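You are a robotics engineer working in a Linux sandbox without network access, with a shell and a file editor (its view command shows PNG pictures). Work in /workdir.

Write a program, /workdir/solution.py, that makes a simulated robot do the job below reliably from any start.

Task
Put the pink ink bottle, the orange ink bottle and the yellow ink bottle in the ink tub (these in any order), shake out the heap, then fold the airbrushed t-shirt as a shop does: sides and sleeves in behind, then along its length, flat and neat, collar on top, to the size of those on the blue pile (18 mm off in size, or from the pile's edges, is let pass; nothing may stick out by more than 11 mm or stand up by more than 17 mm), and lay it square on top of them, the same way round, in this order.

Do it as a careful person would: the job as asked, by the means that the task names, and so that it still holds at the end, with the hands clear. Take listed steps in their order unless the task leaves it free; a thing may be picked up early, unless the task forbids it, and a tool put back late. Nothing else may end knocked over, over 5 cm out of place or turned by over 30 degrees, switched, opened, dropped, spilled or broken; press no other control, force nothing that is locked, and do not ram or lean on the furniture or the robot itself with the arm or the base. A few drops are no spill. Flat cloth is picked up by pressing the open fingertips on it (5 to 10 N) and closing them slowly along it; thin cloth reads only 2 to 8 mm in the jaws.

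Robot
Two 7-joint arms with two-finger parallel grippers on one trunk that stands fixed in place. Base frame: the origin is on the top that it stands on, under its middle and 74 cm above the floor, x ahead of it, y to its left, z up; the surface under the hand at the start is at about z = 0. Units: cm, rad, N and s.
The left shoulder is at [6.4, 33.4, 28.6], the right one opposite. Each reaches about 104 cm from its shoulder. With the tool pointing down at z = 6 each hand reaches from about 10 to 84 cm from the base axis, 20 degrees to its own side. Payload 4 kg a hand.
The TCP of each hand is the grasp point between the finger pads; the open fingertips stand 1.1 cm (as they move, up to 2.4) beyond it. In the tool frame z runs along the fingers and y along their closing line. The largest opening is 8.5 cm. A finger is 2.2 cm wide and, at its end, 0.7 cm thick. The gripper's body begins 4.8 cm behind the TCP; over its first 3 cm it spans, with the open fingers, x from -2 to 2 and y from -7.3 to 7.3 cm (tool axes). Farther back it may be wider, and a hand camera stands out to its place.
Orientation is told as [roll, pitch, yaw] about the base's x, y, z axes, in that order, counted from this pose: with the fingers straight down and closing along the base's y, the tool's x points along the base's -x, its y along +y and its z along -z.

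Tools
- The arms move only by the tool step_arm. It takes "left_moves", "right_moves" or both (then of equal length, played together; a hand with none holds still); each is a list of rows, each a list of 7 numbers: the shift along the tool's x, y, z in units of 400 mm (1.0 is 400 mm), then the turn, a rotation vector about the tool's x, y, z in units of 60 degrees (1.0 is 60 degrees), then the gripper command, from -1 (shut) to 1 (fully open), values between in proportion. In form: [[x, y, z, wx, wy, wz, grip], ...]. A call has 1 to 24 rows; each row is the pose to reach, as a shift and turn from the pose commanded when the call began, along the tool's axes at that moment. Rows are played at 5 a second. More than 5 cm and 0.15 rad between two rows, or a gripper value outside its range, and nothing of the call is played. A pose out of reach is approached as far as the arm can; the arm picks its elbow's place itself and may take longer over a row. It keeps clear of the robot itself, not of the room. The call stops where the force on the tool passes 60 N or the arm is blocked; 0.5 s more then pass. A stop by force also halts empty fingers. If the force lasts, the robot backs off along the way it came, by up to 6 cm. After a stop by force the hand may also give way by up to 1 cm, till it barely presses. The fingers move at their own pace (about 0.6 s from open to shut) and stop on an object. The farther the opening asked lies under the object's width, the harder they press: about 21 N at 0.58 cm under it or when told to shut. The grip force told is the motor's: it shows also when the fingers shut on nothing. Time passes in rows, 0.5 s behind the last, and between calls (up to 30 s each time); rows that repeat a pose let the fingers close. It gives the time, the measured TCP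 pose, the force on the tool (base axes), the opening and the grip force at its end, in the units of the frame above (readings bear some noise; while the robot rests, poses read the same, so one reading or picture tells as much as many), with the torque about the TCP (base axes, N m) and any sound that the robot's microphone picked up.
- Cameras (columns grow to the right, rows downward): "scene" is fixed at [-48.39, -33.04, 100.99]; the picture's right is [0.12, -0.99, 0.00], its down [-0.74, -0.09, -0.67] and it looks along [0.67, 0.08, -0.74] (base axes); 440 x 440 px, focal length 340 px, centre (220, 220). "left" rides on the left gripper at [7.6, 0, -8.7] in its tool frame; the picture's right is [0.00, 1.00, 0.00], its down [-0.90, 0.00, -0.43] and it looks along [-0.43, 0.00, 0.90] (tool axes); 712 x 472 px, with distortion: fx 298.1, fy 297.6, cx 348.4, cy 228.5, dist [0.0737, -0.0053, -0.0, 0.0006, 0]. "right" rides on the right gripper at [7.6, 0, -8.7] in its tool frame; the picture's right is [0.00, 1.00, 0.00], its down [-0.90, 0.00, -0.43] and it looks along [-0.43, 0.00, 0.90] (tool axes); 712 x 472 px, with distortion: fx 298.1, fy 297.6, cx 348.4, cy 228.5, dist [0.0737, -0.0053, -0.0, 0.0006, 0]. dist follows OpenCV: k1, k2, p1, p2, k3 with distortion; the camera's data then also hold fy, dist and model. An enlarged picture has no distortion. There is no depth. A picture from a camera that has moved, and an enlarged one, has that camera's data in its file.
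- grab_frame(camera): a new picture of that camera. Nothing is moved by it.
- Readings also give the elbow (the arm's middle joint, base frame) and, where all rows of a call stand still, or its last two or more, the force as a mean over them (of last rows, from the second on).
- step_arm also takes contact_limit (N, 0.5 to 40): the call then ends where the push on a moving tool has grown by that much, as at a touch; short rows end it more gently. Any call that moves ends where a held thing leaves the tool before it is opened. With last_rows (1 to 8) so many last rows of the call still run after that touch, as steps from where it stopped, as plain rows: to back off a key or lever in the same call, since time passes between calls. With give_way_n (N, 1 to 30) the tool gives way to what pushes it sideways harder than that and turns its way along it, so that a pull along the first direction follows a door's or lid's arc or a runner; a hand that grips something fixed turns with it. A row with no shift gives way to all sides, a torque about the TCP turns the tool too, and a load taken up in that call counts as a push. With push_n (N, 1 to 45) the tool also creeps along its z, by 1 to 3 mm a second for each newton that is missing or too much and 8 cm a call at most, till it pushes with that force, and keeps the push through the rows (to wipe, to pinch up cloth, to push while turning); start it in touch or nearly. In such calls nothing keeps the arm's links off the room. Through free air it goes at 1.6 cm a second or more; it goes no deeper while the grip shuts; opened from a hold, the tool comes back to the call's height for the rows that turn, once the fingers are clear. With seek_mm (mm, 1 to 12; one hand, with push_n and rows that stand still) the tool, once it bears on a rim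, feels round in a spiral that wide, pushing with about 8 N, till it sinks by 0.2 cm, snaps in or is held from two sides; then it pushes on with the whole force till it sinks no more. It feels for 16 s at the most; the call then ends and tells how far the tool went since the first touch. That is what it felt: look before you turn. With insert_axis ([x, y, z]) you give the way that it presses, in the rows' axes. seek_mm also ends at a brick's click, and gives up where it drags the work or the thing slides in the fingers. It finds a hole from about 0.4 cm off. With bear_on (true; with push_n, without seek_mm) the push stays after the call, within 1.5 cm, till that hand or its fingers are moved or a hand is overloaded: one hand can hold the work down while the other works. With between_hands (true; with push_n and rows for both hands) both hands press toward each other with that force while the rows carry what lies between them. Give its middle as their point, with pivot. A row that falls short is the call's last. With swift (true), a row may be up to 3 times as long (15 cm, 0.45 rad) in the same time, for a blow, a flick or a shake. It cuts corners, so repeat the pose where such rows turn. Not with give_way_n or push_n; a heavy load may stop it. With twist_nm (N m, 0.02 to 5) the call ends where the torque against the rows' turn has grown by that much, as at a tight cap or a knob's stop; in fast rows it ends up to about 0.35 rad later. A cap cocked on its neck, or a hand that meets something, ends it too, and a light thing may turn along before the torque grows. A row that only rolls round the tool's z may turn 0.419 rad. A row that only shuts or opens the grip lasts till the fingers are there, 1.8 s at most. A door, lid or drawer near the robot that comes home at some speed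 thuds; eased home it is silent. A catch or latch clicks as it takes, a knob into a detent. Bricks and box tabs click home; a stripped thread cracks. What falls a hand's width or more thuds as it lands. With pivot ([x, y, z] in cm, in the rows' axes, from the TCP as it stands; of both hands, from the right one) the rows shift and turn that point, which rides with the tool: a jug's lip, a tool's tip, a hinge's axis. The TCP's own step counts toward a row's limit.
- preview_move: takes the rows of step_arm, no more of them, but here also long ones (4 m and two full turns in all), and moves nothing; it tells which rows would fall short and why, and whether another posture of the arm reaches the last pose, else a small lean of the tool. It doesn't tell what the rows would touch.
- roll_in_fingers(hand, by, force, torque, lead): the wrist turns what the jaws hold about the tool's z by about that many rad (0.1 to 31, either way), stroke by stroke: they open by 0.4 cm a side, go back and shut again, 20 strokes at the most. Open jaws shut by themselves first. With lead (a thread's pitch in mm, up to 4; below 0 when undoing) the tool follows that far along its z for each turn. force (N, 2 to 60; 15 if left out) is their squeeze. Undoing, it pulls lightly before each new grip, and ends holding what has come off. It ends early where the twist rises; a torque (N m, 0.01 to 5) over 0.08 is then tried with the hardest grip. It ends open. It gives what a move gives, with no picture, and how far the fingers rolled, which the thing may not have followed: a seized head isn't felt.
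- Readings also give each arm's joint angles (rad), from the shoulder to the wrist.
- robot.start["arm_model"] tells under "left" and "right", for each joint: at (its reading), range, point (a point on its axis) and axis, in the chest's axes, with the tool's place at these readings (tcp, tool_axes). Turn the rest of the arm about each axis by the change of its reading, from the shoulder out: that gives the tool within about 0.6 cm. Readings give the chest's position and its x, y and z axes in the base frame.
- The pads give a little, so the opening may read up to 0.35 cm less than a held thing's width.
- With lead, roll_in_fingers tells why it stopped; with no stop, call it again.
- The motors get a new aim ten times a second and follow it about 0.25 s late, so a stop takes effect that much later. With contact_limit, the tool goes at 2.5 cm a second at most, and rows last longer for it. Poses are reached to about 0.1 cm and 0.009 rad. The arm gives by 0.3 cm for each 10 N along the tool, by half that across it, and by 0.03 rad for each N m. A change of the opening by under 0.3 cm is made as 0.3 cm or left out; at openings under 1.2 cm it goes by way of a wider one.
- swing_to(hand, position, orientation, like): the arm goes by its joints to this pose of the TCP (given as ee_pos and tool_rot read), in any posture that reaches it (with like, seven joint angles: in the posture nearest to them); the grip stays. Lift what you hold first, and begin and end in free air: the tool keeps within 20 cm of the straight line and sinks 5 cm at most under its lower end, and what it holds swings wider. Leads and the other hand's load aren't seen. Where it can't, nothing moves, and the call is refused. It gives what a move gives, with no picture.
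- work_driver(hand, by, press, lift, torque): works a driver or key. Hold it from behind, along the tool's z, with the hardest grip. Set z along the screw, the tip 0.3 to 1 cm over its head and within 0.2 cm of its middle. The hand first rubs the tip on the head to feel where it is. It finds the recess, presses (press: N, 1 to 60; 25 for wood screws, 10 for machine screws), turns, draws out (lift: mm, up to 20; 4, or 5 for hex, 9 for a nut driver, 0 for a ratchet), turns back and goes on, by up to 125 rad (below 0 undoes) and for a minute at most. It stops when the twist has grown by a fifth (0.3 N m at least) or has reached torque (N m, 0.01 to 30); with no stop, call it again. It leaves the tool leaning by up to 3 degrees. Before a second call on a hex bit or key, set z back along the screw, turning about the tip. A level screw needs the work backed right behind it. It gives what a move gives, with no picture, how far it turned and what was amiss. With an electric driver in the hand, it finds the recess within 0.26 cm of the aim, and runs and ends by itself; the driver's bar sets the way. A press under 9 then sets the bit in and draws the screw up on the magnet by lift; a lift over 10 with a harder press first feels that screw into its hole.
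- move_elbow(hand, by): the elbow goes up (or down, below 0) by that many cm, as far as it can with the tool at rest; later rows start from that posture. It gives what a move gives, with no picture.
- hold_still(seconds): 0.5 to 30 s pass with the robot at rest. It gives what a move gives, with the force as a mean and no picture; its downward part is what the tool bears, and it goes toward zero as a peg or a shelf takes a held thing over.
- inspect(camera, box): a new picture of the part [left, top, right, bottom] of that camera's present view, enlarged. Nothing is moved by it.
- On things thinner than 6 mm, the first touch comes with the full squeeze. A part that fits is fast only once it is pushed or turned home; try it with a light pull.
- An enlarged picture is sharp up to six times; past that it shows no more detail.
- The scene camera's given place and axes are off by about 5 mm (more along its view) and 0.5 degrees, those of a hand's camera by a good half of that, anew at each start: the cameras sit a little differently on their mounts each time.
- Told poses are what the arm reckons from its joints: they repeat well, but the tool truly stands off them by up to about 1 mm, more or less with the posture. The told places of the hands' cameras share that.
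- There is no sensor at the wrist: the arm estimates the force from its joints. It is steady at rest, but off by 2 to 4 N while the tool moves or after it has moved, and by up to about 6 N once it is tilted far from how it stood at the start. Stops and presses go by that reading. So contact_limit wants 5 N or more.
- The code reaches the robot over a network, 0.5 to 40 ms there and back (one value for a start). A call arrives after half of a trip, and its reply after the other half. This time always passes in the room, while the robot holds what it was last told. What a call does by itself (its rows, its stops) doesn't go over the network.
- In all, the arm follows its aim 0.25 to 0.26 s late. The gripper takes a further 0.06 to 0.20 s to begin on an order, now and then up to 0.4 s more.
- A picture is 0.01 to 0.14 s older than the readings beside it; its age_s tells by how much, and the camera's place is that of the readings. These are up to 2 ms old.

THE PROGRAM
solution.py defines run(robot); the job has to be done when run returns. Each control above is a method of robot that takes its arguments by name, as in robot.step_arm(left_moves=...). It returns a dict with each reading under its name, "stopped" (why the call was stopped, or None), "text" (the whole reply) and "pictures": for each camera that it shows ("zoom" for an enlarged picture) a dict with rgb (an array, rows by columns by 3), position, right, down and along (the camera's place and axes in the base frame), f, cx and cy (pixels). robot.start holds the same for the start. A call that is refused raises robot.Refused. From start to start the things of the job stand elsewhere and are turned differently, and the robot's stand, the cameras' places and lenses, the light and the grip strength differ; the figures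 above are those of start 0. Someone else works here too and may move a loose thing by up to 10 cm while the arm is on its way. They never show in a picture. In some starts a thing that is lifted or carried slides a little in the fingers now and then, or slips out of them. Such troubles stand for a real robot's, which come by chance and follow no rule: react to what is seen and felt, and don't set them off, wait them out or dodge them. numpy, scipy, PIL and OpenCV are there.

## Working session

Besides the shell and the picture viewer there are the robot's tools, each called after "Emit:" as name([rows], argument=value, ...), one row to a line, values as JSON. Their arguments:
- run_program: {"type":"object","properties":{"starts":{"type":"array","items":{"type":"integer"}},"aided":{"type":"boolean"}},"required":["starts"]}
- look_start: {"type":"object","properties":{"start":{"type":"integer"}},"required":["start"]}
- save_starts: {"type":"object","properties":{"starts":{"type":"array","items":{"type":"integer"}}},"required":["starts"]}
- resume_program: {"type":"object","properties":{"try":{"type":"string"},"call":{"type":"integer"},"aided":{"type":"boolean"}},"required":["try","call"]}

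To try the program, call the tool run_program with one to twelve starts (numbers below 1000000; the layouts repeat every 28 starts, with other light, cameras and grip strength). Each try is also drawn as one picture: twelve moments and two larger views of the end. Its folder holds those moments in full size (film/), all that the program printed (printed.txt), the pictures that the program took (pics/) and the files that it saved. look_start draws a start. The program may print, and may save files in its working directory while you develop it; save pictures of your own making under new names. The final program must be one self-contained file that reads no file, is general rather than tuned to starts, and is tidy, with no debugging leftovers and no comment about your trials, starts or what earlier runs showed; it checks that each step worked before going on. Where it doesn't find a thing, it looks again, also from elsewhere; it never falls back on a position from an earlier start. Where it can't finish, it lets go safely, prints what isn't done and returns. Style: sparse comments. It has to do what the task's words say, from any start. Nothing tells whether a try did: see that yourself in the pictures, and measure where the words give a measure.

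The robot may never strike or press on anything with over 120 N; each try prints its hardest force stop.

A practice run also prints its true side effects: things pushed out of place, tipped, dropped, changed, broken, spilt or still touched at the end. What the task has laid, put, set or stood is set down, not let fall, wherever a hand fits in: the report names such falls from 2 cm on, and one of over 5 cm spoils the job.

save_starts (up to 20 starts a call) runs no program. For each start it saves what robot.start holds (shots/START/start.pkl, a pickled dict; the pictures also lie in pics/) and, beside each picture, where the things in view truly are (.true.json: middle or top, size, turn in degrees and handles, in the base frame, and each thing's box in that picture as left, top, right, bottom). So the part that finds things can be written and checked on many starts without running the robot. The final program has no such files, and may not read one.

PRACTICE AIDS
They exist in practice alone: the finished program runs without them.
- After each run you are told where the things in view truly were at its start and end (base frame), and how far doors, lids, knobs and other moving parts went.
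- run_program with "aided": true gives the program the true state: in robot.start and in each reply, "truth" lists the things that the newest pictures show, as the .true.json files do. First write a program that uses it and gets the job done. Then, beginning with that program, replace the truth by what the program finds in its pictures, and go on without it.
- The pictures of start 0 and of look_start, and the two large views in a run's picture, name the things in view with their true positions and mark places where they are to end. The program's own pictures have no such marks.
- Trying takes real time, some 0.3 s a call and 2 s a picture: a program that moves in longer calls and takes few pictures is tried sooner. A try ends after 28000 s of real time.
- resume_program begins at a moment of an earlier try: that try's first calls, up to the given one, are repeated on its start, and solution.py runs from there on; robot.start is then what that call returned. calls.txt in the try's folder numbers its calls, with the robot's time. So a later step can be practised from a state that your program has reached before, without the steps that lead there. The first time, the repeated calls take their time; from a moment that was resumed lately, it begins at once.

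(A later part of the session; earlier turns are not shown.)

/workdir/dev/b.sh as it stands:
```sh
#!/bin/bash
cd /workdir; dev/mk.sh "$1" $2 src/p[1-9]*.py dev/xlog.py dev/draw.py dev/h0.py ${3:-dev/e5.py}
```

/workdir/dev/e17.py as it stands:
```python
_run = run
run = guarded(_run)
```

```bash
cd /workdir; sed -n 225,305p src/p8_fold.py; cat src/p9_run.py; cat dev/h0.py; cat dev/mk.sh
```

```text
        creases = [crease[:2] - (self.width + more) * inward for more in (-1.2, .5)]  # the hem is to hide under the shoulders
        return self.plan_turn_over(self.edge_holds(edges, inward, 3.6), creases, inward, .7, (1.1, 2.3))

    def fold_sides(self, lay):
        """Folds both sides and sleeves in behind; returns the strip."""
        self.lay_creased(lay)
        for tries in range(4, -1, -1):
            side, crease, flat = self.creased_side()
            plan = flat and best_of(self.plan_side_fold, [(side, crease)])
            note('tick')
            try:
                if plan and (plan[0] > -2 or tries < 3):
                    self.turn_over(*plan[1:])
                    return self.see_folded(shifted(crease, [LENGTH / 2, -side * self.width / 2]), LENGTH)
                if tries:
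                    self.lay_again(side, crease)
            except Missed as trouble:
                print('Looking at the shirt again:', trouble)
                self.look(self.free_hands())
        raise Failed('the sides could not be folded in')

    def see_folded(self, frame, length):
        """Finds the strip or the packet that lies about there, as a block that points to its collar."""
        packet = length < .7 * LENGTH
        self.look(to_world(frame, product(np.array([-1, 0, 1]) * (length / 2 + 4), [-14, 14])), 1.5 if packet else .8)
        box = block_round(self.shirt.outline, 0.)
        frame = np.array([*box.xy, frame[2] + wrap(4 * (box.frame[2] - frame[2])) / 4])
        frame = shifted(frame, [-length / 2, 0])
        sides = np.array([self.edge_line(frame, side, length) for side in (1, -1)])
        slope, offset = sides.mean(0)
        frame = shifted(frame, [0, offset], np.arctan(slope))
        local = to_local(frame, self.shirt.outline)
        inner = local[np.abs(local[:, 1]) < 8, 0]
        foot, collar = np.median(inner[inner < length / 2]), np.percentile(inner[inner > length / 2], 85)
        block = Block(shifted(frame, [(foot + collar) / 2, 0]), [collar - foot, (sides[0] - sides[1]) @ [length / 2, 1]], 3.)
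        note('measured', self, block, block.frame, block.size, 'taper', (sides[0] - sides[1])[0] * length, 'out', block.distance(self.shirt.outline).max())
        error = block.size - (self.home.size if packet else [LENGTH, self.width])
        if np.abs(error).max() > 2.4 or block.distance(self.shirt.outline).max() > 1.6:
            raise Failed('the fold is not neat')
        return block

    # ---- the length

    def end_edges(self, block, end, y, seen):
        """The two points of the block's hem (-1) or collar (1) end at that distance from its middle line, +y first."""
        if not seen:
            return to_world(block.frame, product([end * block.size[0] / 2], [y, -y]))
        return [self.edge(to_world(block.frame, [end * (block.size[0] / 2 - 8), side * y]), end * heading(block.frame[2]))
                for side in (1, -1)]

    def rate_strip_places(self, frames):
        ease = self.reach.of_pair(frames, [[-23, 8.5], [-23, -8.5]], 0., [[21, 8.5], [21, -8.5]])
        return np.minimum(ease, self.packet_routes.entry(shifted(frames, [LENGTH / 4, 0]))[0] + 6)

    def plan_length_fold(self, strip, seen=True):
        along, edges = heading(strip.frame[2]), self.end_edges(strip, -1, self.width / 2 - 2.4, seen)
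        creases = [to_world(strip.frame, [.1, 0])] * 2
        return self.plan_turn_over(self.edge_holds(edges, along, 4., thick=.3), creases, along, .6, (1.6, 1.6))

    def fold_length(self, strip):
        """Turns the hem over onto the shoulders; returns the packet."""
        for _ in range(4):
            strip, plan = self.bring(strip, self.strip_routes, self.plan_length_fold)
            try:
                self.turn_over(*plan)
                return self.see_folded(shifted(strip.frame, [LENGTH / 4, 0]), LENGTH / 2)
            except Missed as trouble:
                print('Looking at the shirt again:', trouble)
                self.free_hands()
                strip = self.see_folded(strip.frame, LENGTH)
        raise Failed('the shirt could not be folded along its length')

    # ---- onto the pile

    def view_pile(self):
        pile = self.room.things['pile']
        hands = [self.pile_hand] if self.reach.of(OTHER[self.pile_hand], pile.xy) < 3 else HANDS
        points = at_height(to_world(pile.frame, 15 * product([-1, 0, 1], [-1, 0, 1])), pile.height)
        views = [self.rig.look(points, hands)]
        if views[0].dazzled and not views[0].shows(np.delete(points, 4, 0)).all():
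            views.append(self.rig.look(points, self.rig.undazzled(), views))


# ---------------------------------------------------------------- the job

def run(robot):
    rig = Rig(robot)
    to_do = ['put the ink bottles in the tub', 'shake out the t-shirt, fold it and lay it neatly on the pile']
    try:
        look_round(rig)
        note('room', rig)
        tidy_bottles(rig)
        del to_do[0]
        note('checkpoint bottles')
        if Folder(rig).fold_and_stack():
            del to_do[0]
        to_do.append('make sure that the bottles are still in the tub')
        tidy_bottles(rig)
        del to_do[-1]
    except Exception as trouble:
        note('trace')
        print('Stopped:', trouble)
    for hand in HANDS:
        if rig.aim[hand][6] < OPEN or rig.aim[hand][2] < 14:
            rig.let_go(hand)
    print('Not done: ' + '; '.join(to_do) if to_do else 'Done.')
import os, re
TUB_SPOTS = np.array([[-3.4, -2.4], [3.4, -2.4], [0., 2.6]])
V = {}
class TimeUp(BaseException): pass
K = int(re.search(r'start(\d+)', os.getcwd()).group(1)); NP = [0]; CUR = {}
def shirt_truth(rig):
    t = truth(rig, 'airbrushed t-shirt'); return t[0] if t else None
def save(name, im): NP[0] += 1; cv2.imwrite(f'x{NP[0]:02d}_{name}.png', im[..., ::-1])
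def view_data(views):
    return [dict(rgb=v.rgb, position=v.position, right=v.axes[0], down=v.axes[1], along=v.axes[2], f=v.focal[0], fy=v.focal[1], cx=v.centre[0], cy=v.centre[1], dist=v.dist, hand=v.hand, hiders=v.hiders, colour=v.bench_colour) for v in views]
def flat(views, frame, name, text, z, size=(30, 18), cell=.1, boxes=(), extra=None):
    local = product(np.arange(size[0], -size[0], -cell), np.arange(size[1], -size[1], -cell)).reshape(int(round(2 * size[0] / cell)), -1, 2)
    class G: xy = to_world(frame, local)
    M = Mosaic(G, views, z); im = np.stack([M(lambda w: w.rgb[..., k]) for k in range(3)], -1).astype(np.uint8).copy()
    for pts, col in boxes:
        for p in (size - to_local(frame, np.array(pts))) / cell: cv2.circle(im, (int(p[1]), int(p[0])), 2, col, -1)
    cv2.putText(im, f'{K} {name} {text}', (2, 14), 0, .45, (255, 255, 0), 1); save(name, im)
    dump(f'v{NP[0]:02d}', dict(frame=frame, views=view_data(views), extra=extra))
def zoom(f, xy, z, name, half=70):
    v = f.rig.view('scene'); uv = v.pixel(at_height(xy, z)); b = np.clip([uv[0] - half, uv[1] - half, uv[0] + half, uv[1] + half], 0, 439).astype(int).tolist()
    if b[2] - b[0] > 30 and b[3] - b[1] > 30: save(name, f.rig.call('inspect', camera='scene', box=b)['pictures']['zoom']['rgb'])
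def note(*a):
    if a[0] == 'tick':
        if time.time() - T0 > LIMIT: raise TimeUp()
    elif a[0] == 'trace': say(traceback.format_exc())
    elif a[0] == 'room':
        save_room(a[1].room); say('## ROOM', NCALL[0], f'R={time.time()-T0:.0f}')
    elif a[0] == 'bottle':
        b = a[1].room.things[a[2]]; say('## BOTTLE', NCALL[0], a[2], b.frame, b.height, np.array(a[3]), [(t['centre'], t['yaw'], t['tilt']) for t in truth(a[1], a[2] + ' ink bottle')])
    elif a[0] in ('tub', 'tub held'):
        say('##', a[0], NCALL[0], *a[2:], [(t['top'], t['yaw']) for t in truth(a[1], 'ink tub inside')])
    elif a[0] == 'hang':
        if V.get('hang_pics'):
            s = a[1].rig.aim; zoom(a[1], middle(s), max(s['left'][2], s['right'][2]) / 2, 'hang', 75)
    elif a[0] == 'pinched':
        if V.get('hang_pics'): hand_pics(a[1], 'pinched')
    elif a[0] == 'measured':
        f, b = a[1:3]; t = shirt_truth(f.rig) or {}
        say('## MEASURED', NCALL[0], *a[3:], 'true', t.get('size'), t.get('top_z'))
        flat([v for v in f.shirt.views if v.hand], b.frame, 'folded', f"{b.size.round(1)} top {t.get('top_z')}", f.shirt.z, (30, 18) if b.size[0] > 35 else (18, 18), boxes=[(b.corners(), (255, 0, 0))])
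    elif a[0] == 'pile':
        f, pile, match, views = a[1:]; t = shirt_truth(f.rig) or {}; tp = truth(f.rig, 'folded t-shirt')
        say('## PILE', NCALL[0], pile.frame, pile.size, round(match, 2), [(x['centre'], x['yaw'], x.get('size')) for x in tp])
        on = t and pile.distance(np.array(t['centre'])) < 0
        if on: say('## PLACED top', t.get('top_z'), 'size', t.get('size'), 'corners', to_local(pile.frame, t['corners']).ravel(), 'own', to_local(pile.frame, t['own_corners'] + [t['neck']]).ravel(), [c[2] for c in t['own_corners'] + [t['neck']]])
        flat(views, pile.frame, 'pile', f"top {t.get('top_z') if on else ''}", pile.height - 1.6, (18, 18), boxes=[(pile.corners(), (255, 0, 0))] + ([(t['corners'], (255, 255, 0))] if on else []), extra=dict(shirt=t, pile=tp))
    else:
        say('##', f'R={time.time()-T0:.0f}', f'call {NCALL[0]}', *a)
_look = Handler.look
def _look2(self, near, z=.5):
    _look(self, near, z); t = shirt_truth(self.rig); m = self.match
    say('## LOOK', NP[0] + 1, f'call {NCALL[0]} R={time.time()-T0:.0f} area {self.shirt.area:.0f} score {m.score:.0f} print {m.print_seen:.0f} frame', m.frame, {k: t.get(k) for k in ('own_corners', 'neck', 'lies_open', 'top_z', 'size')} if t else None)
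    save('look', draw(self.shirt, m, t if t and 'own_corners' in t else None, f'{K}.{NP[0]+1} {self.shirt.area:.0f} s{m.score:.0f} p{m.print_seen:.0f} R{time.time()-T0:.0f}'))
    dump(f'x{NP[0]:02d}', dict(outline=self.shirt.outline, printed=self.shirt.printed, frame=m.frame, truth=t, call=NCALL[0]))
Handler.look = _look2
_print = print
def print(*a): say('## PRINT', f'call {NCALL[0]}', *a); _print(*(str(x)[:90] for x in a))
def save_room(room, name='room'):
    dump(name, {k: dict(v.__dict__) for k, v in dict(room.things, bench=room.bench).items()})
def resumed(robot, near=None, z=.5, path=None, quick=False):
    rig = Rig(robot); rig.dazzled = dict(left=False, right=False); d = pickle.load(open(path or f'/workdir/rooms/{K % 28}.pkl', 'rb')); T = {}
    for k, v in d.items():
        o = (Block if 'frame' in v else Lump).__new__(Block if 'frame' in v else Lump); o.__dict__.update(v); T[k] = o
    b = T.pop('bench'); rig.room = room = Room(b, [np.sign(to_local(b.frame, T['heap'].xy)[1])]); room.things.update(T)
    if not path:
        for i, k in zip(INKS, TUB_SPOTS): room.things[i] = standing(to_world(room.things['tub'].frame, k))
    see = Folder.see_pile
    if quick: Folder.see_pile = lambda s, *a: s.room.things['pile']
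    f = Folder(rig); Folder.see_pile = see
    if near is not None: f.look(near, z)
    return f
def guarded(body):
    def run(robot):
        try: body(robot)
        except TimeUp: say('## TIME UP'); _print('time up')
        except Exception as e: say(traceback.format_exc()); _print('error', repr(e)[:150])
    return run
def stereo(f, frame, z, name, size=(16, 16)):
    rig = f.rig; best = None
    for hand in HANDS:
        az = azimuth(hand, frame[:2]); out, roll, up = product(np.arange(0, .9, .1), np.arange(-1.2, 1.3, .3), [24, 28, 32]).T
        s = state(np.zeros((len(out), 2)), 0., az + roll, out[:, None] * heading(az)); axes = tool_axes(s)
        look = axes @ unit(CAMERA_AXES[2] - .3 * CAMERA_AXES[1]); s[:, :3] = at_height(frame[:2], z) - up[:, None] * look - axes @ CAMERA_AT
        side = np.pad(4.5 * axes[:, :, 1], ((0, 0), (0, 4))); m = np.min([rig.room.margin(hand, s + k * side) for k in (-1, 1)], 0)
        sc = np.minimum(m, 3) - 6 * (1 + look[:, 2]) - .1 * up - 9 * (s[:, 2] < z + 8) - .01 * rig.effort(hand, s); i = sc.argmax()
        if best is None or sc[i] > best[0]: best = sc[i], hand, s[i], side[i]
    _, hand, s, side = best; rig.travel(hand, s - side, sight=at_height(to_world(frame, 10 * product([-1, 0, 1], [-1, 0, 1])), z + 8)); views = []
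    for k in (-1, 0, 1):
        if k > -1: rig.play(rig.script(hand).to({hand: s + k * side}).wait(1))
        views.append(rig.view(hand))
    t = shirt_truth(rig) or {}; flat([views[1], views[0], views[2]], frame, name, f"top {t.get('top_z')}", z, size)
def placed(f, pile):
    rig = f.rig; stereo(f, pile.frame, 6., 'end'); t = shirt_truth(rig) or {}
    say('## PLACED', NCALL[0], 'top', t.get('top_z'), 'corners', to_local(pile.frame, t['corners']).ravel(), 'own', to_local(pile.frame, t['own_corners'] + [t['neck']]).ravel(), [c[2] for c in t['own_corners'] + [t['neck']]], t['centre'][2], [(x['centre'], x['yaw']) for x in truth(rig, 'folded t-shirt')], pile.frame, pile.size)
    zoom(f, pile.xy, 5., 'side', 55)
def hand_pics(f, name):
    ims = [f.rig.view(h).rgb[130:400, 200:500] for h in HANDS]; save(name, np.hstack(ims))
def quick(robot, pile):
    Folder.plan_ahead = lambda s: None
    f = resumed(robot, quick=True); f.room.things['pile'] = f.reach.kept_free = f.work = f.home = pile; return f
#!/bin/bash
# usage: mk.sh "starts list" limit parts...
cd /workdir; S=$1; L=$2; shift; shift
cat "$@" > solution.py; echo "STARTS=[$S]; LIMIT=$L" >> solution.py; python -m py_compile solution.py && wc -l solution.py
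```

```bash
cd /workdir; cat src/p7_cloth.py
```

```text
# ---------------------------------------------------------------- handling cloth

def along_jaws(s, vector):
    """The part of a level vector that lies along the closing line of the fingers."""
    closing = perp(heading(s[3]))
    return closing * (closing @ vector)


def closed_to(s, gap, toward):
    """The state at another opening, with the lower fingertip at its old height and the one on the side 'toward' in place."""
    axes = tool_axes(s)
    shift = (tip_length(s[6]) - tip_length(gap)) * axes[:, 2]
    shift += np.r_[along_jaws(s, toward), -abs(axes[2, 1])] * (s[6] - gap) / 2
    return changed(s, shift, opening=gap)


def best_of(plan, choices):
    """The best of the plans (score first) that can be made, or None."""
    options = []
    for choice in choices:
        try:
            options.append(plan(*choice))
        except Failed as trouble:
            note('unplanned', plan.__name__, choice if len(str(choice)) < 60 else '', trouble)
    return max(options, key=lambda option: option[0], default=None)


class Handler:
    """Looks at the shirt, pinches it, lays it and slides it."""

    def __init__(self, rig):
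        self.rig, self.room = rig, rig.room
        self.heap = self.room.things.pop('heap')
        self.reach = Reach(self.room)
        self.shirt, self.match, self.extra_press = None, None, 0.
        self.prospects, self.good_places = {}, []

    def look(self, near, z=.5):
        self.shirt = see_shirt(self.rig, np.asarray(near), z)
        self.match = self.shirt.match()

    def approach(self, starts):
        """Brings the hands over these states."""
        rig = self.rig
        hovers = {hand: changed(s, (0, 0, 9)) for hand, s in starts.items()}
        for i, hand in enumerate([*starts, *starts]):
            if np.abs(rig.aim[hand] - hovers[hand]).max() > .6:
                rig.travel(hand, hovers[hand], gap=-.4 if i else 1.)
                rig.settle(hand, 3.5)
        if max(np.abs(rig.aim[hand] - hovers[hand]).max() for hand in starts) > 1:
            raise Failed('the arms are in each other\'s way')

    def check_unmoved(self, hand):
        """Makes sure that the hand's camera shows the shirt as it was last seen."""
        grid = Grid([self.rig.aim[hand][:2]], 8, .4)
        view = self.rig.view(hand)
        view.hiders = np.vstack([view.hiders, [[*changed(self.rig.aim[hand], (0, 0, z))[:3], 3.5] for z in (0, 3)]])
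        mosaic = Mosaic(grid, [view], self.shirt.z + .3, [thing for thing in self.room.things.values() if thing.height < 12])
        depth = self.shirt.depth(grid.xy)
        clear = mosaic.seen & (np.abs(depth) > 1 + self.shirt.z) & (self.room.bench.distance(grid.xy) < -1)
        if grid.area(clear & np.where(depth > 0, mosaic(View.bench) > .5, mosaic(View.shirt_blue) > .7)) > 10:
            raise Missed('the shirt has been moved')

    def pinch(self, starts, toward=(0., 0.), feel=False, press=0., least=.12):
        """Presses the fingertips on the cloth and closes them along it; the finger on the side 'toward' stays put."""
        rig, press = self.rig, .25 + self.extra_press + press
        self.check_unmoved(next(iter(starts)))
        opening = next(iter(starts.values()))[6]
        if rig.play(rig.script(*starts).to({hand: changed(s, (0, 0, 1.2)) for hand, s in starts.items()}, 3.5)):
            raise Failed('something is in the way of the fingers')
        if feel:
            rig.play(rig.script(*starts).wait(4), push_n=7)
            starts = {hand: changed(s, z=max(s[2], rig.aim[hand][2] - .15)) for hand, s in starts.items()}
        script = rig.script(*starts).to({hand: changed(s, (0, 0, -press)) for hand, s in starts.items()}, .5).wait(1)
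        for gap in [*np.linspace(opening, 1.5, max(int(opening - .5), 2))[1:], 0.]:
            script.to({hand: changed(closed_to(s, gap, toward), (0, 0, -press)) for hand, s in starts.items()})
        rig.play(script.wait(2))
        rig.play(rig.script(*starts).by((0, 0, 1.25 + press)))
        if min(rig.width(hand) for hand in starts) < least:
            self.extra_press = min(self.extra_press + .15, .45)
            self.release(starts, -np.asarray(toward), 3.)
            raise Missed('the pinch missed')
        self.extra_press = 0.

    def release(self, hands, onward, stroke, backing=()):
        """Opens the hands; with a direction, the rear finger stays put and then strokes the held edge over.

        The backing hands do that the other way."""
        script = self.rig.script(*hands)
        ways = {hand: np.asarray(onward) * (-1 if hand in backing else 1) for hand in hands}
        for _ in range(2):
            script.to({hand: closed_to(s, s[6] + 2.2, -ways[hand]) for hand, s in script.last.items()})
        keys = {hand: [s, changed(s, (*stroke * ways[hand], .2 + 2 * (hand in backing))), changed(s, (*stroke * ways[hand], 4.2)),
                       changed(s, (*stroke * ways[hand], 8.7), opening=OPEN)] for hand, s in script.last.items()}
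        keys = with_leans(self.room, keys, (0,), {hand: s[4:6] for hand, s in script.last.items()})
        script.wait(1).to({hand: k[1] for hand, k in keys.items()}, 1.)
        self.rig.play(script.to({hand: k[2:] for hand, k in keys.items()}))

    def stretch(self, lay, span):
        """Draws the hands apart till the cloth between them is taut, to that span at the most."""
        rig = self.rig
        now = {hand: rig.aim[hand] for hand in lay.starts}
        least = norm(np.subtract(*now.values())[:2])
        for width in np.arange(span, least + 1, -2.):
            wide = spread_to(now, width)
            if min(rig.margin(subdivide(keys)).min() for keys in
                   ({hand: [now[hand], wide[hand]] for hand in now}, lay.descent_keys(self.room, wide))) > -.3:
                if rig.play(rig.script(*now).to(wide, .35), contact_limit=4):
                    taut = {hand: rig.aim[hand] for hand in now}
                    rig.play(rig.script(*now).to(spread_to(taut, norm(np.subtract(*taut.values())[:2]) - 1.)))
                return

    def shake(self, hands):
        script = self.rig.script(*hands)
        for _ in range(2):
            script.by((0, 0, -9), step=14).wait(1).by((0, 0, 9), step=14).wait(1)
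        if self.rig.margin(script, alone=len(hands) == 1).min() > -.3:
            self.rig.play(script, swift=True)

    def clear_way(self, hand, rows, drop):
        """Takes the idle arm out of the way of a hand's rows and of the cloth that hangs from it."""
        cloth = np.concatenate([changed(rows[::3], (0, 0, -share * drop))[:, :3] for share in (.3, .6, .9)])
        self.rig.make_room(OTHER[hand], rows, cloth)
        if arm_gap(posture(hand, rows)[1], self.rig.balls(OTHER[hand])).min() < -.5:
            raise Failed('the arms are in each other\'s way')

    def take(self, lay, **how):
        self.approach(lay.starts)
        if len(lay.starts) == 1:
            self.clear_way(*next(iter(lay.rows.items())), lay.drop)
        self.pinch(lay.starts, **how)

    def lay_down(self, lay, shake=False, span=None):
        rig, hands = self.rig, list(lay.starts)
        rig.glide(rig.script(*hands).to({hand: keys[1:] for hand, keys in lay.carry.items()}))
        if span:
            self.stretch(lay, span)
        if shake:
            self.shake(hands)
        note('hang', self)
        keys = lay.descent_keys(self.room, {hand: rig.aim[hand] for hand in hands})
        rig.glide(rig.script(*hands).to({hand: k[1:-1] for hand, k in keys.items()}))
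        self.release(hands, heading(lay.frame[2]) * (lay.stroke > 0), lay.stroke)

    def slide(self, keys, push, check):
        """Presses the open fingertips on a thing and takes it along, as far as the arms can."""
        rig, starts = self.rig, {hand: k[0] for hand, k in keys.items()}
        self.approach(starts)
        if len(keys) == 1:
            self.clear_way(*next(iter(keys.items())), 0.)
        check(next(iter(keys)))
        rig.play(rig.script(*keys).to({hand: changed(s, (0, 0, 1.8)) for hand, s in starts.items()}).to(starts, .6))
        rig.play(rig.script(*keys).wait(8), push_n=push)
        keys = {hand: changed(k, z=rig.aim[hand][2] - .03 * push) for hand, k in keys.items()}
        rig.skim(rig.script(*keys).to(keys, 1.8, .11), ('pile',))
        rig.play(rig.script(*keys).by((0, 0, 9), opening=OPEN))

    def slid_to(self, frame, keys):
        """Where a slide has taken the thing that lay in this frame."""
        hand, k = next(iter(keys.items()))
        start, now = k[0, [0, 1, 3]], self.rig.aim[hand][[0, 1, 3]]
        return shifted(now, to_local(start, frame), frame[2] - start[2])


# ---------------------------------------------------------------- shaking the shirt out

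LONGEST_CHORD = 55.
LINE = np.array([[x, side * y, give] for x, y, give in ((2, 3, 0), (-12, 7, 0), (-25, 10, 1), (-38, 11, 1), (-50, 9, 1), (-56, 3, 2))
                 for side in (-1, 0, 1)], float)
EDGES = [('side', ('hem', 1), ('shoulder', 1)), ('side', ('shoulder', -1), ('hem', -1)),
         ('sleeve', ('hem', 1), ('sleeve', 1)), ('sleeve', ('sleeve', -1), ('hem', -1)),
         ('hem', ('hem', -1), ('hem', 1)), ('collar', ('shoulder', 1), ('shoulder', -1))]
EDGE_WORTH = {'side': 8., 'sleeve': 0., 'hem': -1., 'collar': 3.}


def lay_frame(a, b):
    """The frame, in the pattern's, of a lay that holds these two points of it."""
    return np.array([*(a + b) / 2, angle(a - b) - np.pi / 2])


def footprint_of(frame, give):
    """The part of the pattern that trails behind such a frame; the sleeves may lie less freely by the give."""
    points = np.vstack([PATTERN.outline[::6], HALF_SHIRT, HALF_SHIRT * [1, -1], product([10, 25, 40], [-8, 0, 8])])
    local = to_local(frame, points)
    return np.column_stack([np.minimum(local[:, 0], 1.), local[:, 1], np.where(np.abs(points[:, 1]) > 18, give, 0.)])


def fold_line(side):
    return np.array([[2., 9.7 * side], [43.6, 10.6 * side]])


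class Shaker(Handler):
    """Opens the heap: hangs it from a corner, then from two far corners, then by the ends of an edge."""

    def look_behind(self, lay, footprint):
        self.look(to_world(lay.frame, np.vstack([footprint[:, :2], footprint[:, :2] * [1, -1]]) * 1.05 + [2, 0]))

    def homeward(self, frames, ease):
        """The ease, less for frames far from where the shirt can be folded."""
        distance = norm(to_world(frames, [-15., 0.])[:, None] - self.good_places).min(1)
        return np.minimum(ease, 5) - .05 * np.maximum(distance - 35, 0)

    def corner_at(self, point, within):
        """The corner of the outline that stands for a corner of the pattern."""
        place = to_world(self.match.frame, point)
        tip = min(self.shirt.tips(), key=lambda tip: norm(tip[0] - place) + 15 * tip[2], default=None)
        if tip is None or norm(tip[0] - place) > within:
            raise Failed('that corner does not show')
        return tip

    def corner_holds(self, tips):
        points = [point + 2 * inward for point, inward, _ in tips]
        if min(self.room.free(point) for point in points) < .5:
            return []
        return grips(self.room, points, [angle(inward) + np.pi / 2 for _, inward, _ in tips], .8, 4.)

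    def plan_line(self, holds, drop=58.):
        def later(frames, _):
            return self.homeward(frames, self.reach.of_pair(frames, [[0, 0], [8 - drop, 0]]))

        return plan_lay(self.rig, self.reach, holds, drop, LINE * [drop / 58, 1, 1], later)

    def line_lay(self, tips):
        """Hangs the shirt from one of these corners, shakes it and draws it out in a line."""
        for tip in tips:
            try:
                lay = self.plan_line(self.corner_holds([tip]), 58. if self.shirt.area > 400 else 52.)
            except Failed:
                continue
            self.take(lay, feel=self.shirt.area < 620)
            self.lay_down(lay, shake=True)
            self.look_behind(lay, LINE)
            return [lay.frame[:2]]
        raise Failed('no corner of the shirt can be taken')

    def plan_chord(self, *tips):
        slack = norm(tips[0][0] - tips[1][0]) - 3
        span = min(slack + 6, LONGEST_CHORD)
        drop, half = 38. if span > 48 else 46., span / 2 + 2
        half_print = ((1, half, 0), (1, half / 2, 0), (-.3 * drop, .8 * half, 1), (-.6 * drop, 17, 1), (-.9 * drop, 9, 3))
        footprint = np.array([[x, side * y, give] for x, y, give in half_print for side in (-1, 0, 1)])

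        def later(frames, _):
            ease = [self.reach.of_pair(frames, [[0, side * half], [-32, -side * 6]]) for side in (-1, 1)]
            return self.homeward(frames, np.mean(ease, 0))

        lay = plan_lay(self.rig, self.reach, self.corner_holds(tips), drop, footprint, later, span, (1, -1))
        return lay.score, 'chord', lay, footprint, min(slack + 16, LONGEST_CHORD)

    def landmark(self, name, side):
        """Where the outline shows a hem corner, a sleeve's tip or a shoulder, and the pattern's point that is held there."""
        match = self.match
        if name != 'shoulder':
            corner, inset = (HEM_CORNER, [1.4, -1.4]) if name == 'hem' else (SLEEVE_TIP, [-.2, -2.])
            return self.corner_at(corner * [1, side], 12.), (corner + inset) * [1, side]
        inward = heading(match.frame[2] - side * 2.85)
        edge = self.shirt.edge(to_world(match.frame, SHOULDER_SEAM * [1, side]) + 4 * inward, -inward, 7.)
        if edge is None or match.near([46, 11 * side], 5) < .5:
            raise Failed('that shoulder does not show')
        return (edge, inward, .5), (SHOULDER_SEAM + [-2., -.6]) * [1, side]

    def plan_edge(self, history, kind, *ends):
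        """A lay by the two ends of one of the shirt's edges, that ends with the print up if it can."""
        tips, held = zip(*(self.landmark(*end) for end in ends))
        fit = [self.match.near(point, 7) for point in held]
        if kind == 'hem' and min(fit) < .45:
            raise Failed('the hem does not show')
        frame, span = lay_frame(*held), norm(held[0] - held[1])
        footprint, upward = footprint_of(frame, 4.), 1 if self.match.print_seen > 2 else -1

        def later(frames, mirror):
            options = []
            for hand, side in itertools.product(HANDS, (1, -1)):
                ease = self.reach.of_pair(frames, to_local(frame, fold_line(-side)) * [1, mirror],
                                          mirror * (np.pi / 2 - frame[2]), hands=[hand])
                further = mirror != upward or side not in (ends[0][1], ends[1][1])
                options.append(np.minimum(ease, np.minimum(self.prospects[hand, side * mirror], 5) - 5 * further))
            return self.homeward(frames, np.maximum(np.max(options, 0), -6))

        lay = plan_lay(self.rig, self.reach, self.corner_holds(tips), -footprint[:, 0].min(), footprint, later, span, (1, -1), neat=True)
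        if lay.score < -18:
            raise Failed('there is no room for that')
        turned_over = self.match.score > 80 and min(fit) < .35  # such an edge has to hang free to unroll
        worth = EDGE_WORTH[kind] + 5 * sum(fit) - 10 * turned_over - 8 * history[-3:].count(kind)
        return lay.score + worth, kind, lay, footprint, span + .5

    def plan_spread(self, held, history):
        """The two-handed lay that opens the shirt further, or None; held is where the hands last let go."""
        tips = self.shirt.tips()
        patience = 12 if self.match.score > 80 else 6
        if not history or not tips or len(history) >= patience and 'line' not in history[-patience:]:
            return None
        if self.match.score > 56:
            plan = best_of(self.plan_edge, [(history, *edge) for edge in EDGES])
            if plan:
                return plan
        near, pairs = [min(tips, key=lambda tip: norm(tip[0] - end) + 15 * tip[2]) for end in held], []
        if len(held) == 2 and self.shirt.area > 650 and history[-3:] != ['chord'] * 3:
            across = perp(unit(held[0] - held[1]))
            apex = max(tips, key=lambda tip: abs((tip[0] - held[0]) @ across) - 20 * tip[2])
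            if abs((apex[0] - held[0]) @ across) > 16:
                pairs = [(tip, apex) for tip in near if norm(tip[0] - apex[0]) > 24]
        if len(held) == 1:
            far = max(tips, key=lambda tip: norm(tip[0] - held[0]) - 25 * tip[2])
            pairs = [(near[0], far)] if norm(far[0] - near[0][0]) > 43 else []
        return best_of(self.plan_chord, pairs[-1:]) or best_of(self.plan_chord, pairs[:-1])

    def open_further(self, held, history):
        """Does one lay; returns where the hands let go."""
        plan = self.plan_spread(held, history)
        if plan is None:
            tips = self.shirt.tips()
            if len(held) == 1:
                tips.sort(key=lambda tip: 25 * tip[2] - norm(tip[0] - held[0]))
            else:
                tips.sort(key=lambda tip: tip[2] + .2 * np.random.random())
            kind, held = 'line', self.line_lay(tips)
        else:
            _, kind, lay, footprint, span = plan
            note('lay', kind, lay.score, lay.frame, lay.way[0], span, lay.starts)
            self.take(lay)
            self.lay_down(lay, shake=True, span=span)
            held = [self.rig.aim[hand][:2].copy() for hand in lay.starts]
            self.look_behind(lay, footprint)
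        history.append(kind)
        note('did', kind)
        return held

    def free_hands(self):
        """After a mishap: lays down what is still held and opens the hands; returns where the shirt may be."""
        rig = self.rig
        holding = [hand for hand in HANDS if rig.aim[hand][6] < 1 and rig.width(hand) > .12]
        near = [self.shirt.outline[::6]] + [rig.aim[hand][:2] + 15 * heading(np.arange(6)) for hand in HANDS if rig.aim[hand][6] < 1]
        for hand in HANDS:
            if hand not in holding and (rig.aim[hand][6] < OPEN or rig.aim[hand][2] < 10):
                rig.let_go(hand)
        if len(holding) == 2 and rig.aim['left'][2] > 12:
            rig.let_go(holding.pop(), rig.aim['right'][2])
        if len(holding) == 1 and rig.aim[holding[0]][2] > 12:
            try:
                lay = self.plan_line([(0., {holding[0]: rig.aim[holding[0]]})])
                self.clear_way(holding[0], lay.rows[holding[0]], lay.drop)
                self.lay_down(lay)
                near, holding = [to_world(lay.frame, LINE[:, :2])], []
            except Failed:
                pass
        for hand in holding:
            if rig.aim[hand][2] > 12:
                self.draw_in(hand)
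            near.append(rig.aim[hand][:2] + 15 * heading(np.arange(6)))
            rig.let_go(hand)
        return np.vstack(near)

    def draw_in(self, hand):
        """Takes a hand with hanging cloth to over a free part of the bench."""
        rig, spots, now = self.rig, self.reach.spots, self.rig.aim[hand]
        ease = np.minimum(self.reach.of(hand, spots), self.reach.of(hand, spots, now[2]))
        score = np.minimum(self.reach.free(spots), 16) + 3 * np.minimum(ease, 3) - .1 * norm(spots - now[:2])
        keys = with_leans(self.room, {hand: np.linspace(now, changed(now, spots[score.argmax()] - now[:2]), 5)}, (0,))
        try:
            self.clear_way(hand, keys[hand], now[2])
            rig.glide(rig.script(hand).to(keys))
        except Failed as trouble:
            print('Laying the shirt down where it is:', trouble)
```

```bash
cd /workdir; cat dev/mont.py; ls runs/031_start41 | head -60; grep -E "PRINT|MEASURED|PLACED|did| crease |LOOK" runs/031_start41/log.txt | cut -c1-130
```

```text
import sys,cv2,numpy as np
H=int(sys.argv[1]); rows=[[]]; W=1700
for a in sys.argv[2:]:
    if a=='/': rows.append([]); continue
    import glob
    d,n=a.split(':'); f=sorted(glob.glob(f'/workdir/runs/{d[:3]}_start{d[4:]}/x{int(n):02d}_*.png'))[0]
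    i=cv2.imread(f); i=cv2.resize(i,(int(i.shape[1]*H/i.shape[0]),H),interpolation=cv2.INTER_CUBIC); cv2.putText(i,a,(2,H-6),0,.5,(0,255,255),1)
    if sum(x.shape[1] for x in rows[-1])+i.shape[1]>W: rows.append([])
    rows[-1].append(i)
rows=[np.hstack(r) for r in rows if r]; w=max(r.shape[1] for r in rows)
cv2.imwrite('/tmp/a.png',np.vstack([np.pad(r,((0,0),(0,w-r.shape[1]),(0,0))) for r in rows]))
calls.txt
film
film.png
log.txt
pics
printed.txt
room.pkl
solution.py
v01.pkl
x01_pile.png
x02.pkl
x02_look.png
x03.pkl
x03_look.png
x04.pkl
x04_look.png
x05.pkl
x05_look.png
x06.pkl
x06_look.png
x07.pkl
x07_look.png
x08.pkl
x08_look.png
x09.pkl
x09_look.png
x10.pkl
x10_look.png
x11.pkl
x11_look.png
x12.pkl
x12_look.png
x13.pkl
x13_look.png
x14.pkl
x14_look.png
x15.pkl
x15_look.png
x16.pkl
x16_look.png
x17.pkl
x17_look.png
x18.pkl
x18_look.png
## LOOK 2 call 73 R=977 area 329 score 27 print 0 frame [ 22.02 102.16  -2.07] {'own_corners': [[-13.1, 80.1, 0.2], [-7.0, 75.6, 0
## LOOK 3 call 89 R=1314 area 713 score 49 print 0 frame [58.71 61.74 -2.64] {'own_corners': [[12.8, 58.5, 1.6], [19.5, 45.8, 0.2]
## R=1314 call 89 did line
## LOOK 4 call 110 R=1669 area 907 score 57 print 0 frame [ 28.04 -19.86   4.16] {'own_corners': [[12.7, -13.1, 2.0], [40.2, -28.2
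## R=1670 call 110 did chord
## LOOK 5 call 129 R=1932 area 1249 score 57 print 119 frame [ 16.81 -31.27   0.03] {'own_corners': [[20.5, -16.2, 2.9], [22.6, -4
## R=1932 call 129 did chord
## LOOK 6 call 145 R=2313 area 1386 score 51 print 0 frame [ 22.22 -10.06  -1.24] {'own_corners': [[7.7, -16.0, 1.2], [32.8, -24.1
## R=2313 call 145 did sleeve
## LOOK 7 call 164 R=2722 area 1303 score 79 print 8 frame [ 49.55 -39.62   3.1 ] {'own_corners': [[47.9, -56.2, 0.2], [49.8, -23.
## R=2723 call 164 did chord
## LOOK 8 call 190 R=3111 area 1638 score 92 print 0 frame [34.36  0.86  4.68] {'own_corners': [[17.3, -5.5, 0.9], [49.9, -5.1, 1.
## R=3111 call 190 did hem
## LOOK 9 call 209 R=3531 area 1470 score 69 print 119 frame [32.34 -9.2  -1.65] {'own_corners': [[36.9, -19.6, 0.2], [15.0, -11.7
## R=3531 call 209 did side
## LOOK 10 call 224 R=3832 area 779 score 32 print 0 frame [ 80.8  -25.88  -3.17] {'own_corners': [[35.7, -30.1, 0.6], [46.5, -50.
## R=3832 call 224 did line
## LOOK 11 call 239 R=4168 area 1153 score 68 print 126 frame [  5.67 -51.63   0.76] {'own_corners': [[36.7, -37.7, 0.4], [17.9, -
## R=4168 call 239 did chord
## LOOK 12 call 257 R=4480 area 1549 score 103 print 0 frame [ 27.24 -52.59   1.6 ] {'own_corners': [[43.9, -50.8, 0.8], [15.2, -5
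## R=4480 call 257 did side
## LOOK 13 call 276 R=4818 area 1539 score 102 print 126 frame [ 25.8  -54.64   1.52] {'own_corners': [[17.8, -53.8, 2.6], [40.3, 
## R=4818 call 276 did side
## LOOK 14 call 299 R=5216 area 1364 score 80 print 0 frame [ 30.51 -10.2   -1.59] {'own_corners': [[14.5, -11.1, 0.2], [47.6, -11
## R=5216 call 299 did collar
## LOOK 15 call 316 R=5476 area 1301 score 83 print 57 frame [ 27.49 -16.75  -1.47] {'own_corners': [[44.6, -15.0, 0.2], [11.6, -1
## R=5476 call 316 did sleeve
## LOOK 16 call 338 R=6086 area 1736 score 134 print 128 frame [33.33 -2.13 -1.6 ] {'own_corners': [[50.4, -2.3, 0.8], [17.3, -2.0
## R=6086 call 338 did hem
## LOOK 17 call 354 R=6575 area 1681 score 127 print 142 frame [ 31.56 -12.04  -1.62] {'own_corners': [[48.4, -12.4, 0.3], [14.9, 
## R=6575 call 354 did side
## R=6577 call 354 crease lay 4.784450851607251 [ 17.5  -34.     2.97] [-41.   39.5] {'left': array([ 42.29, -13.67,   2.22,  -1.6
## LOOK 18 call 368 R=6735 area 1471 score 101 print 0 frame [ 31.54 -13.55   4.54] {'own_corners': [[27.1, -12.7, 1.3], [46.8, -1
## R=6735 call 368 crease -1 [1.13 1.17] True 0.9120839 0.93374085 0.0
```

```bash
cd /workdir; python dev/mont.py 300 $(for i in $(seq 2 18); do echo 031.41:$i; done)
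```

```text
(no output)
```

View /tmp/a.png

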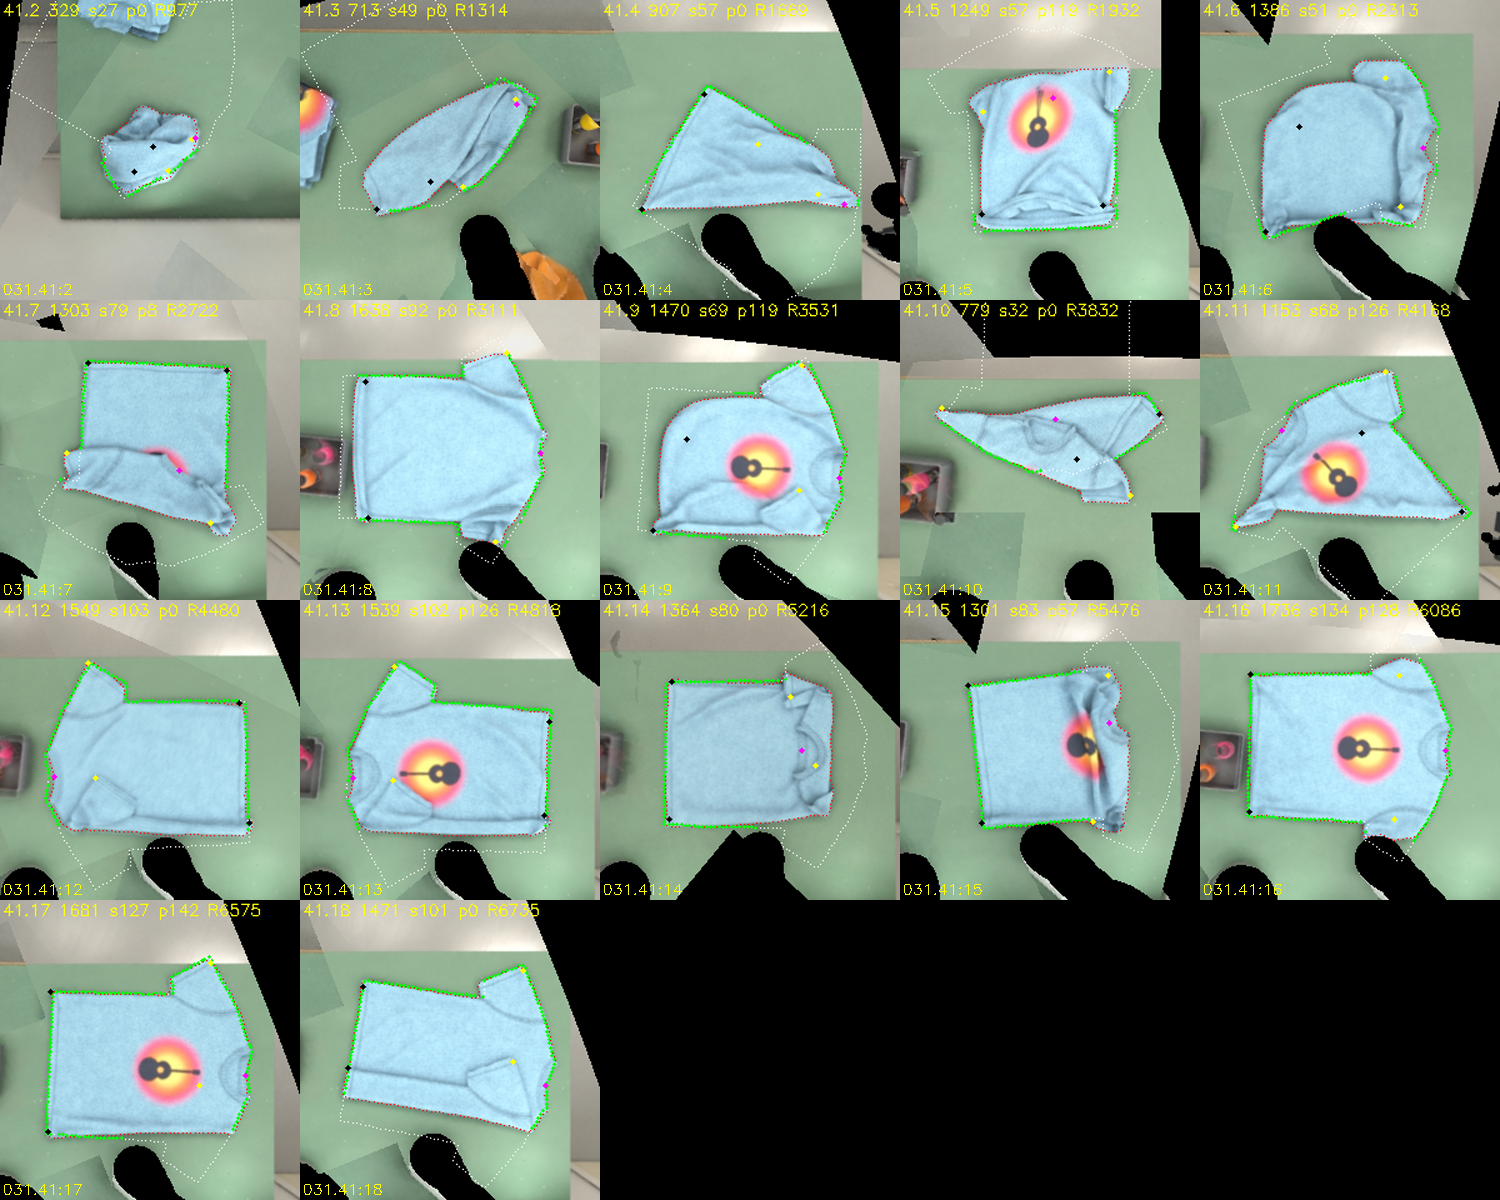

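```bash
cd /workdir; cp -r src /tmp/src_032; dev/b.sh "" 6600 dev/e17.py
```

```text
2965 solution.py
```

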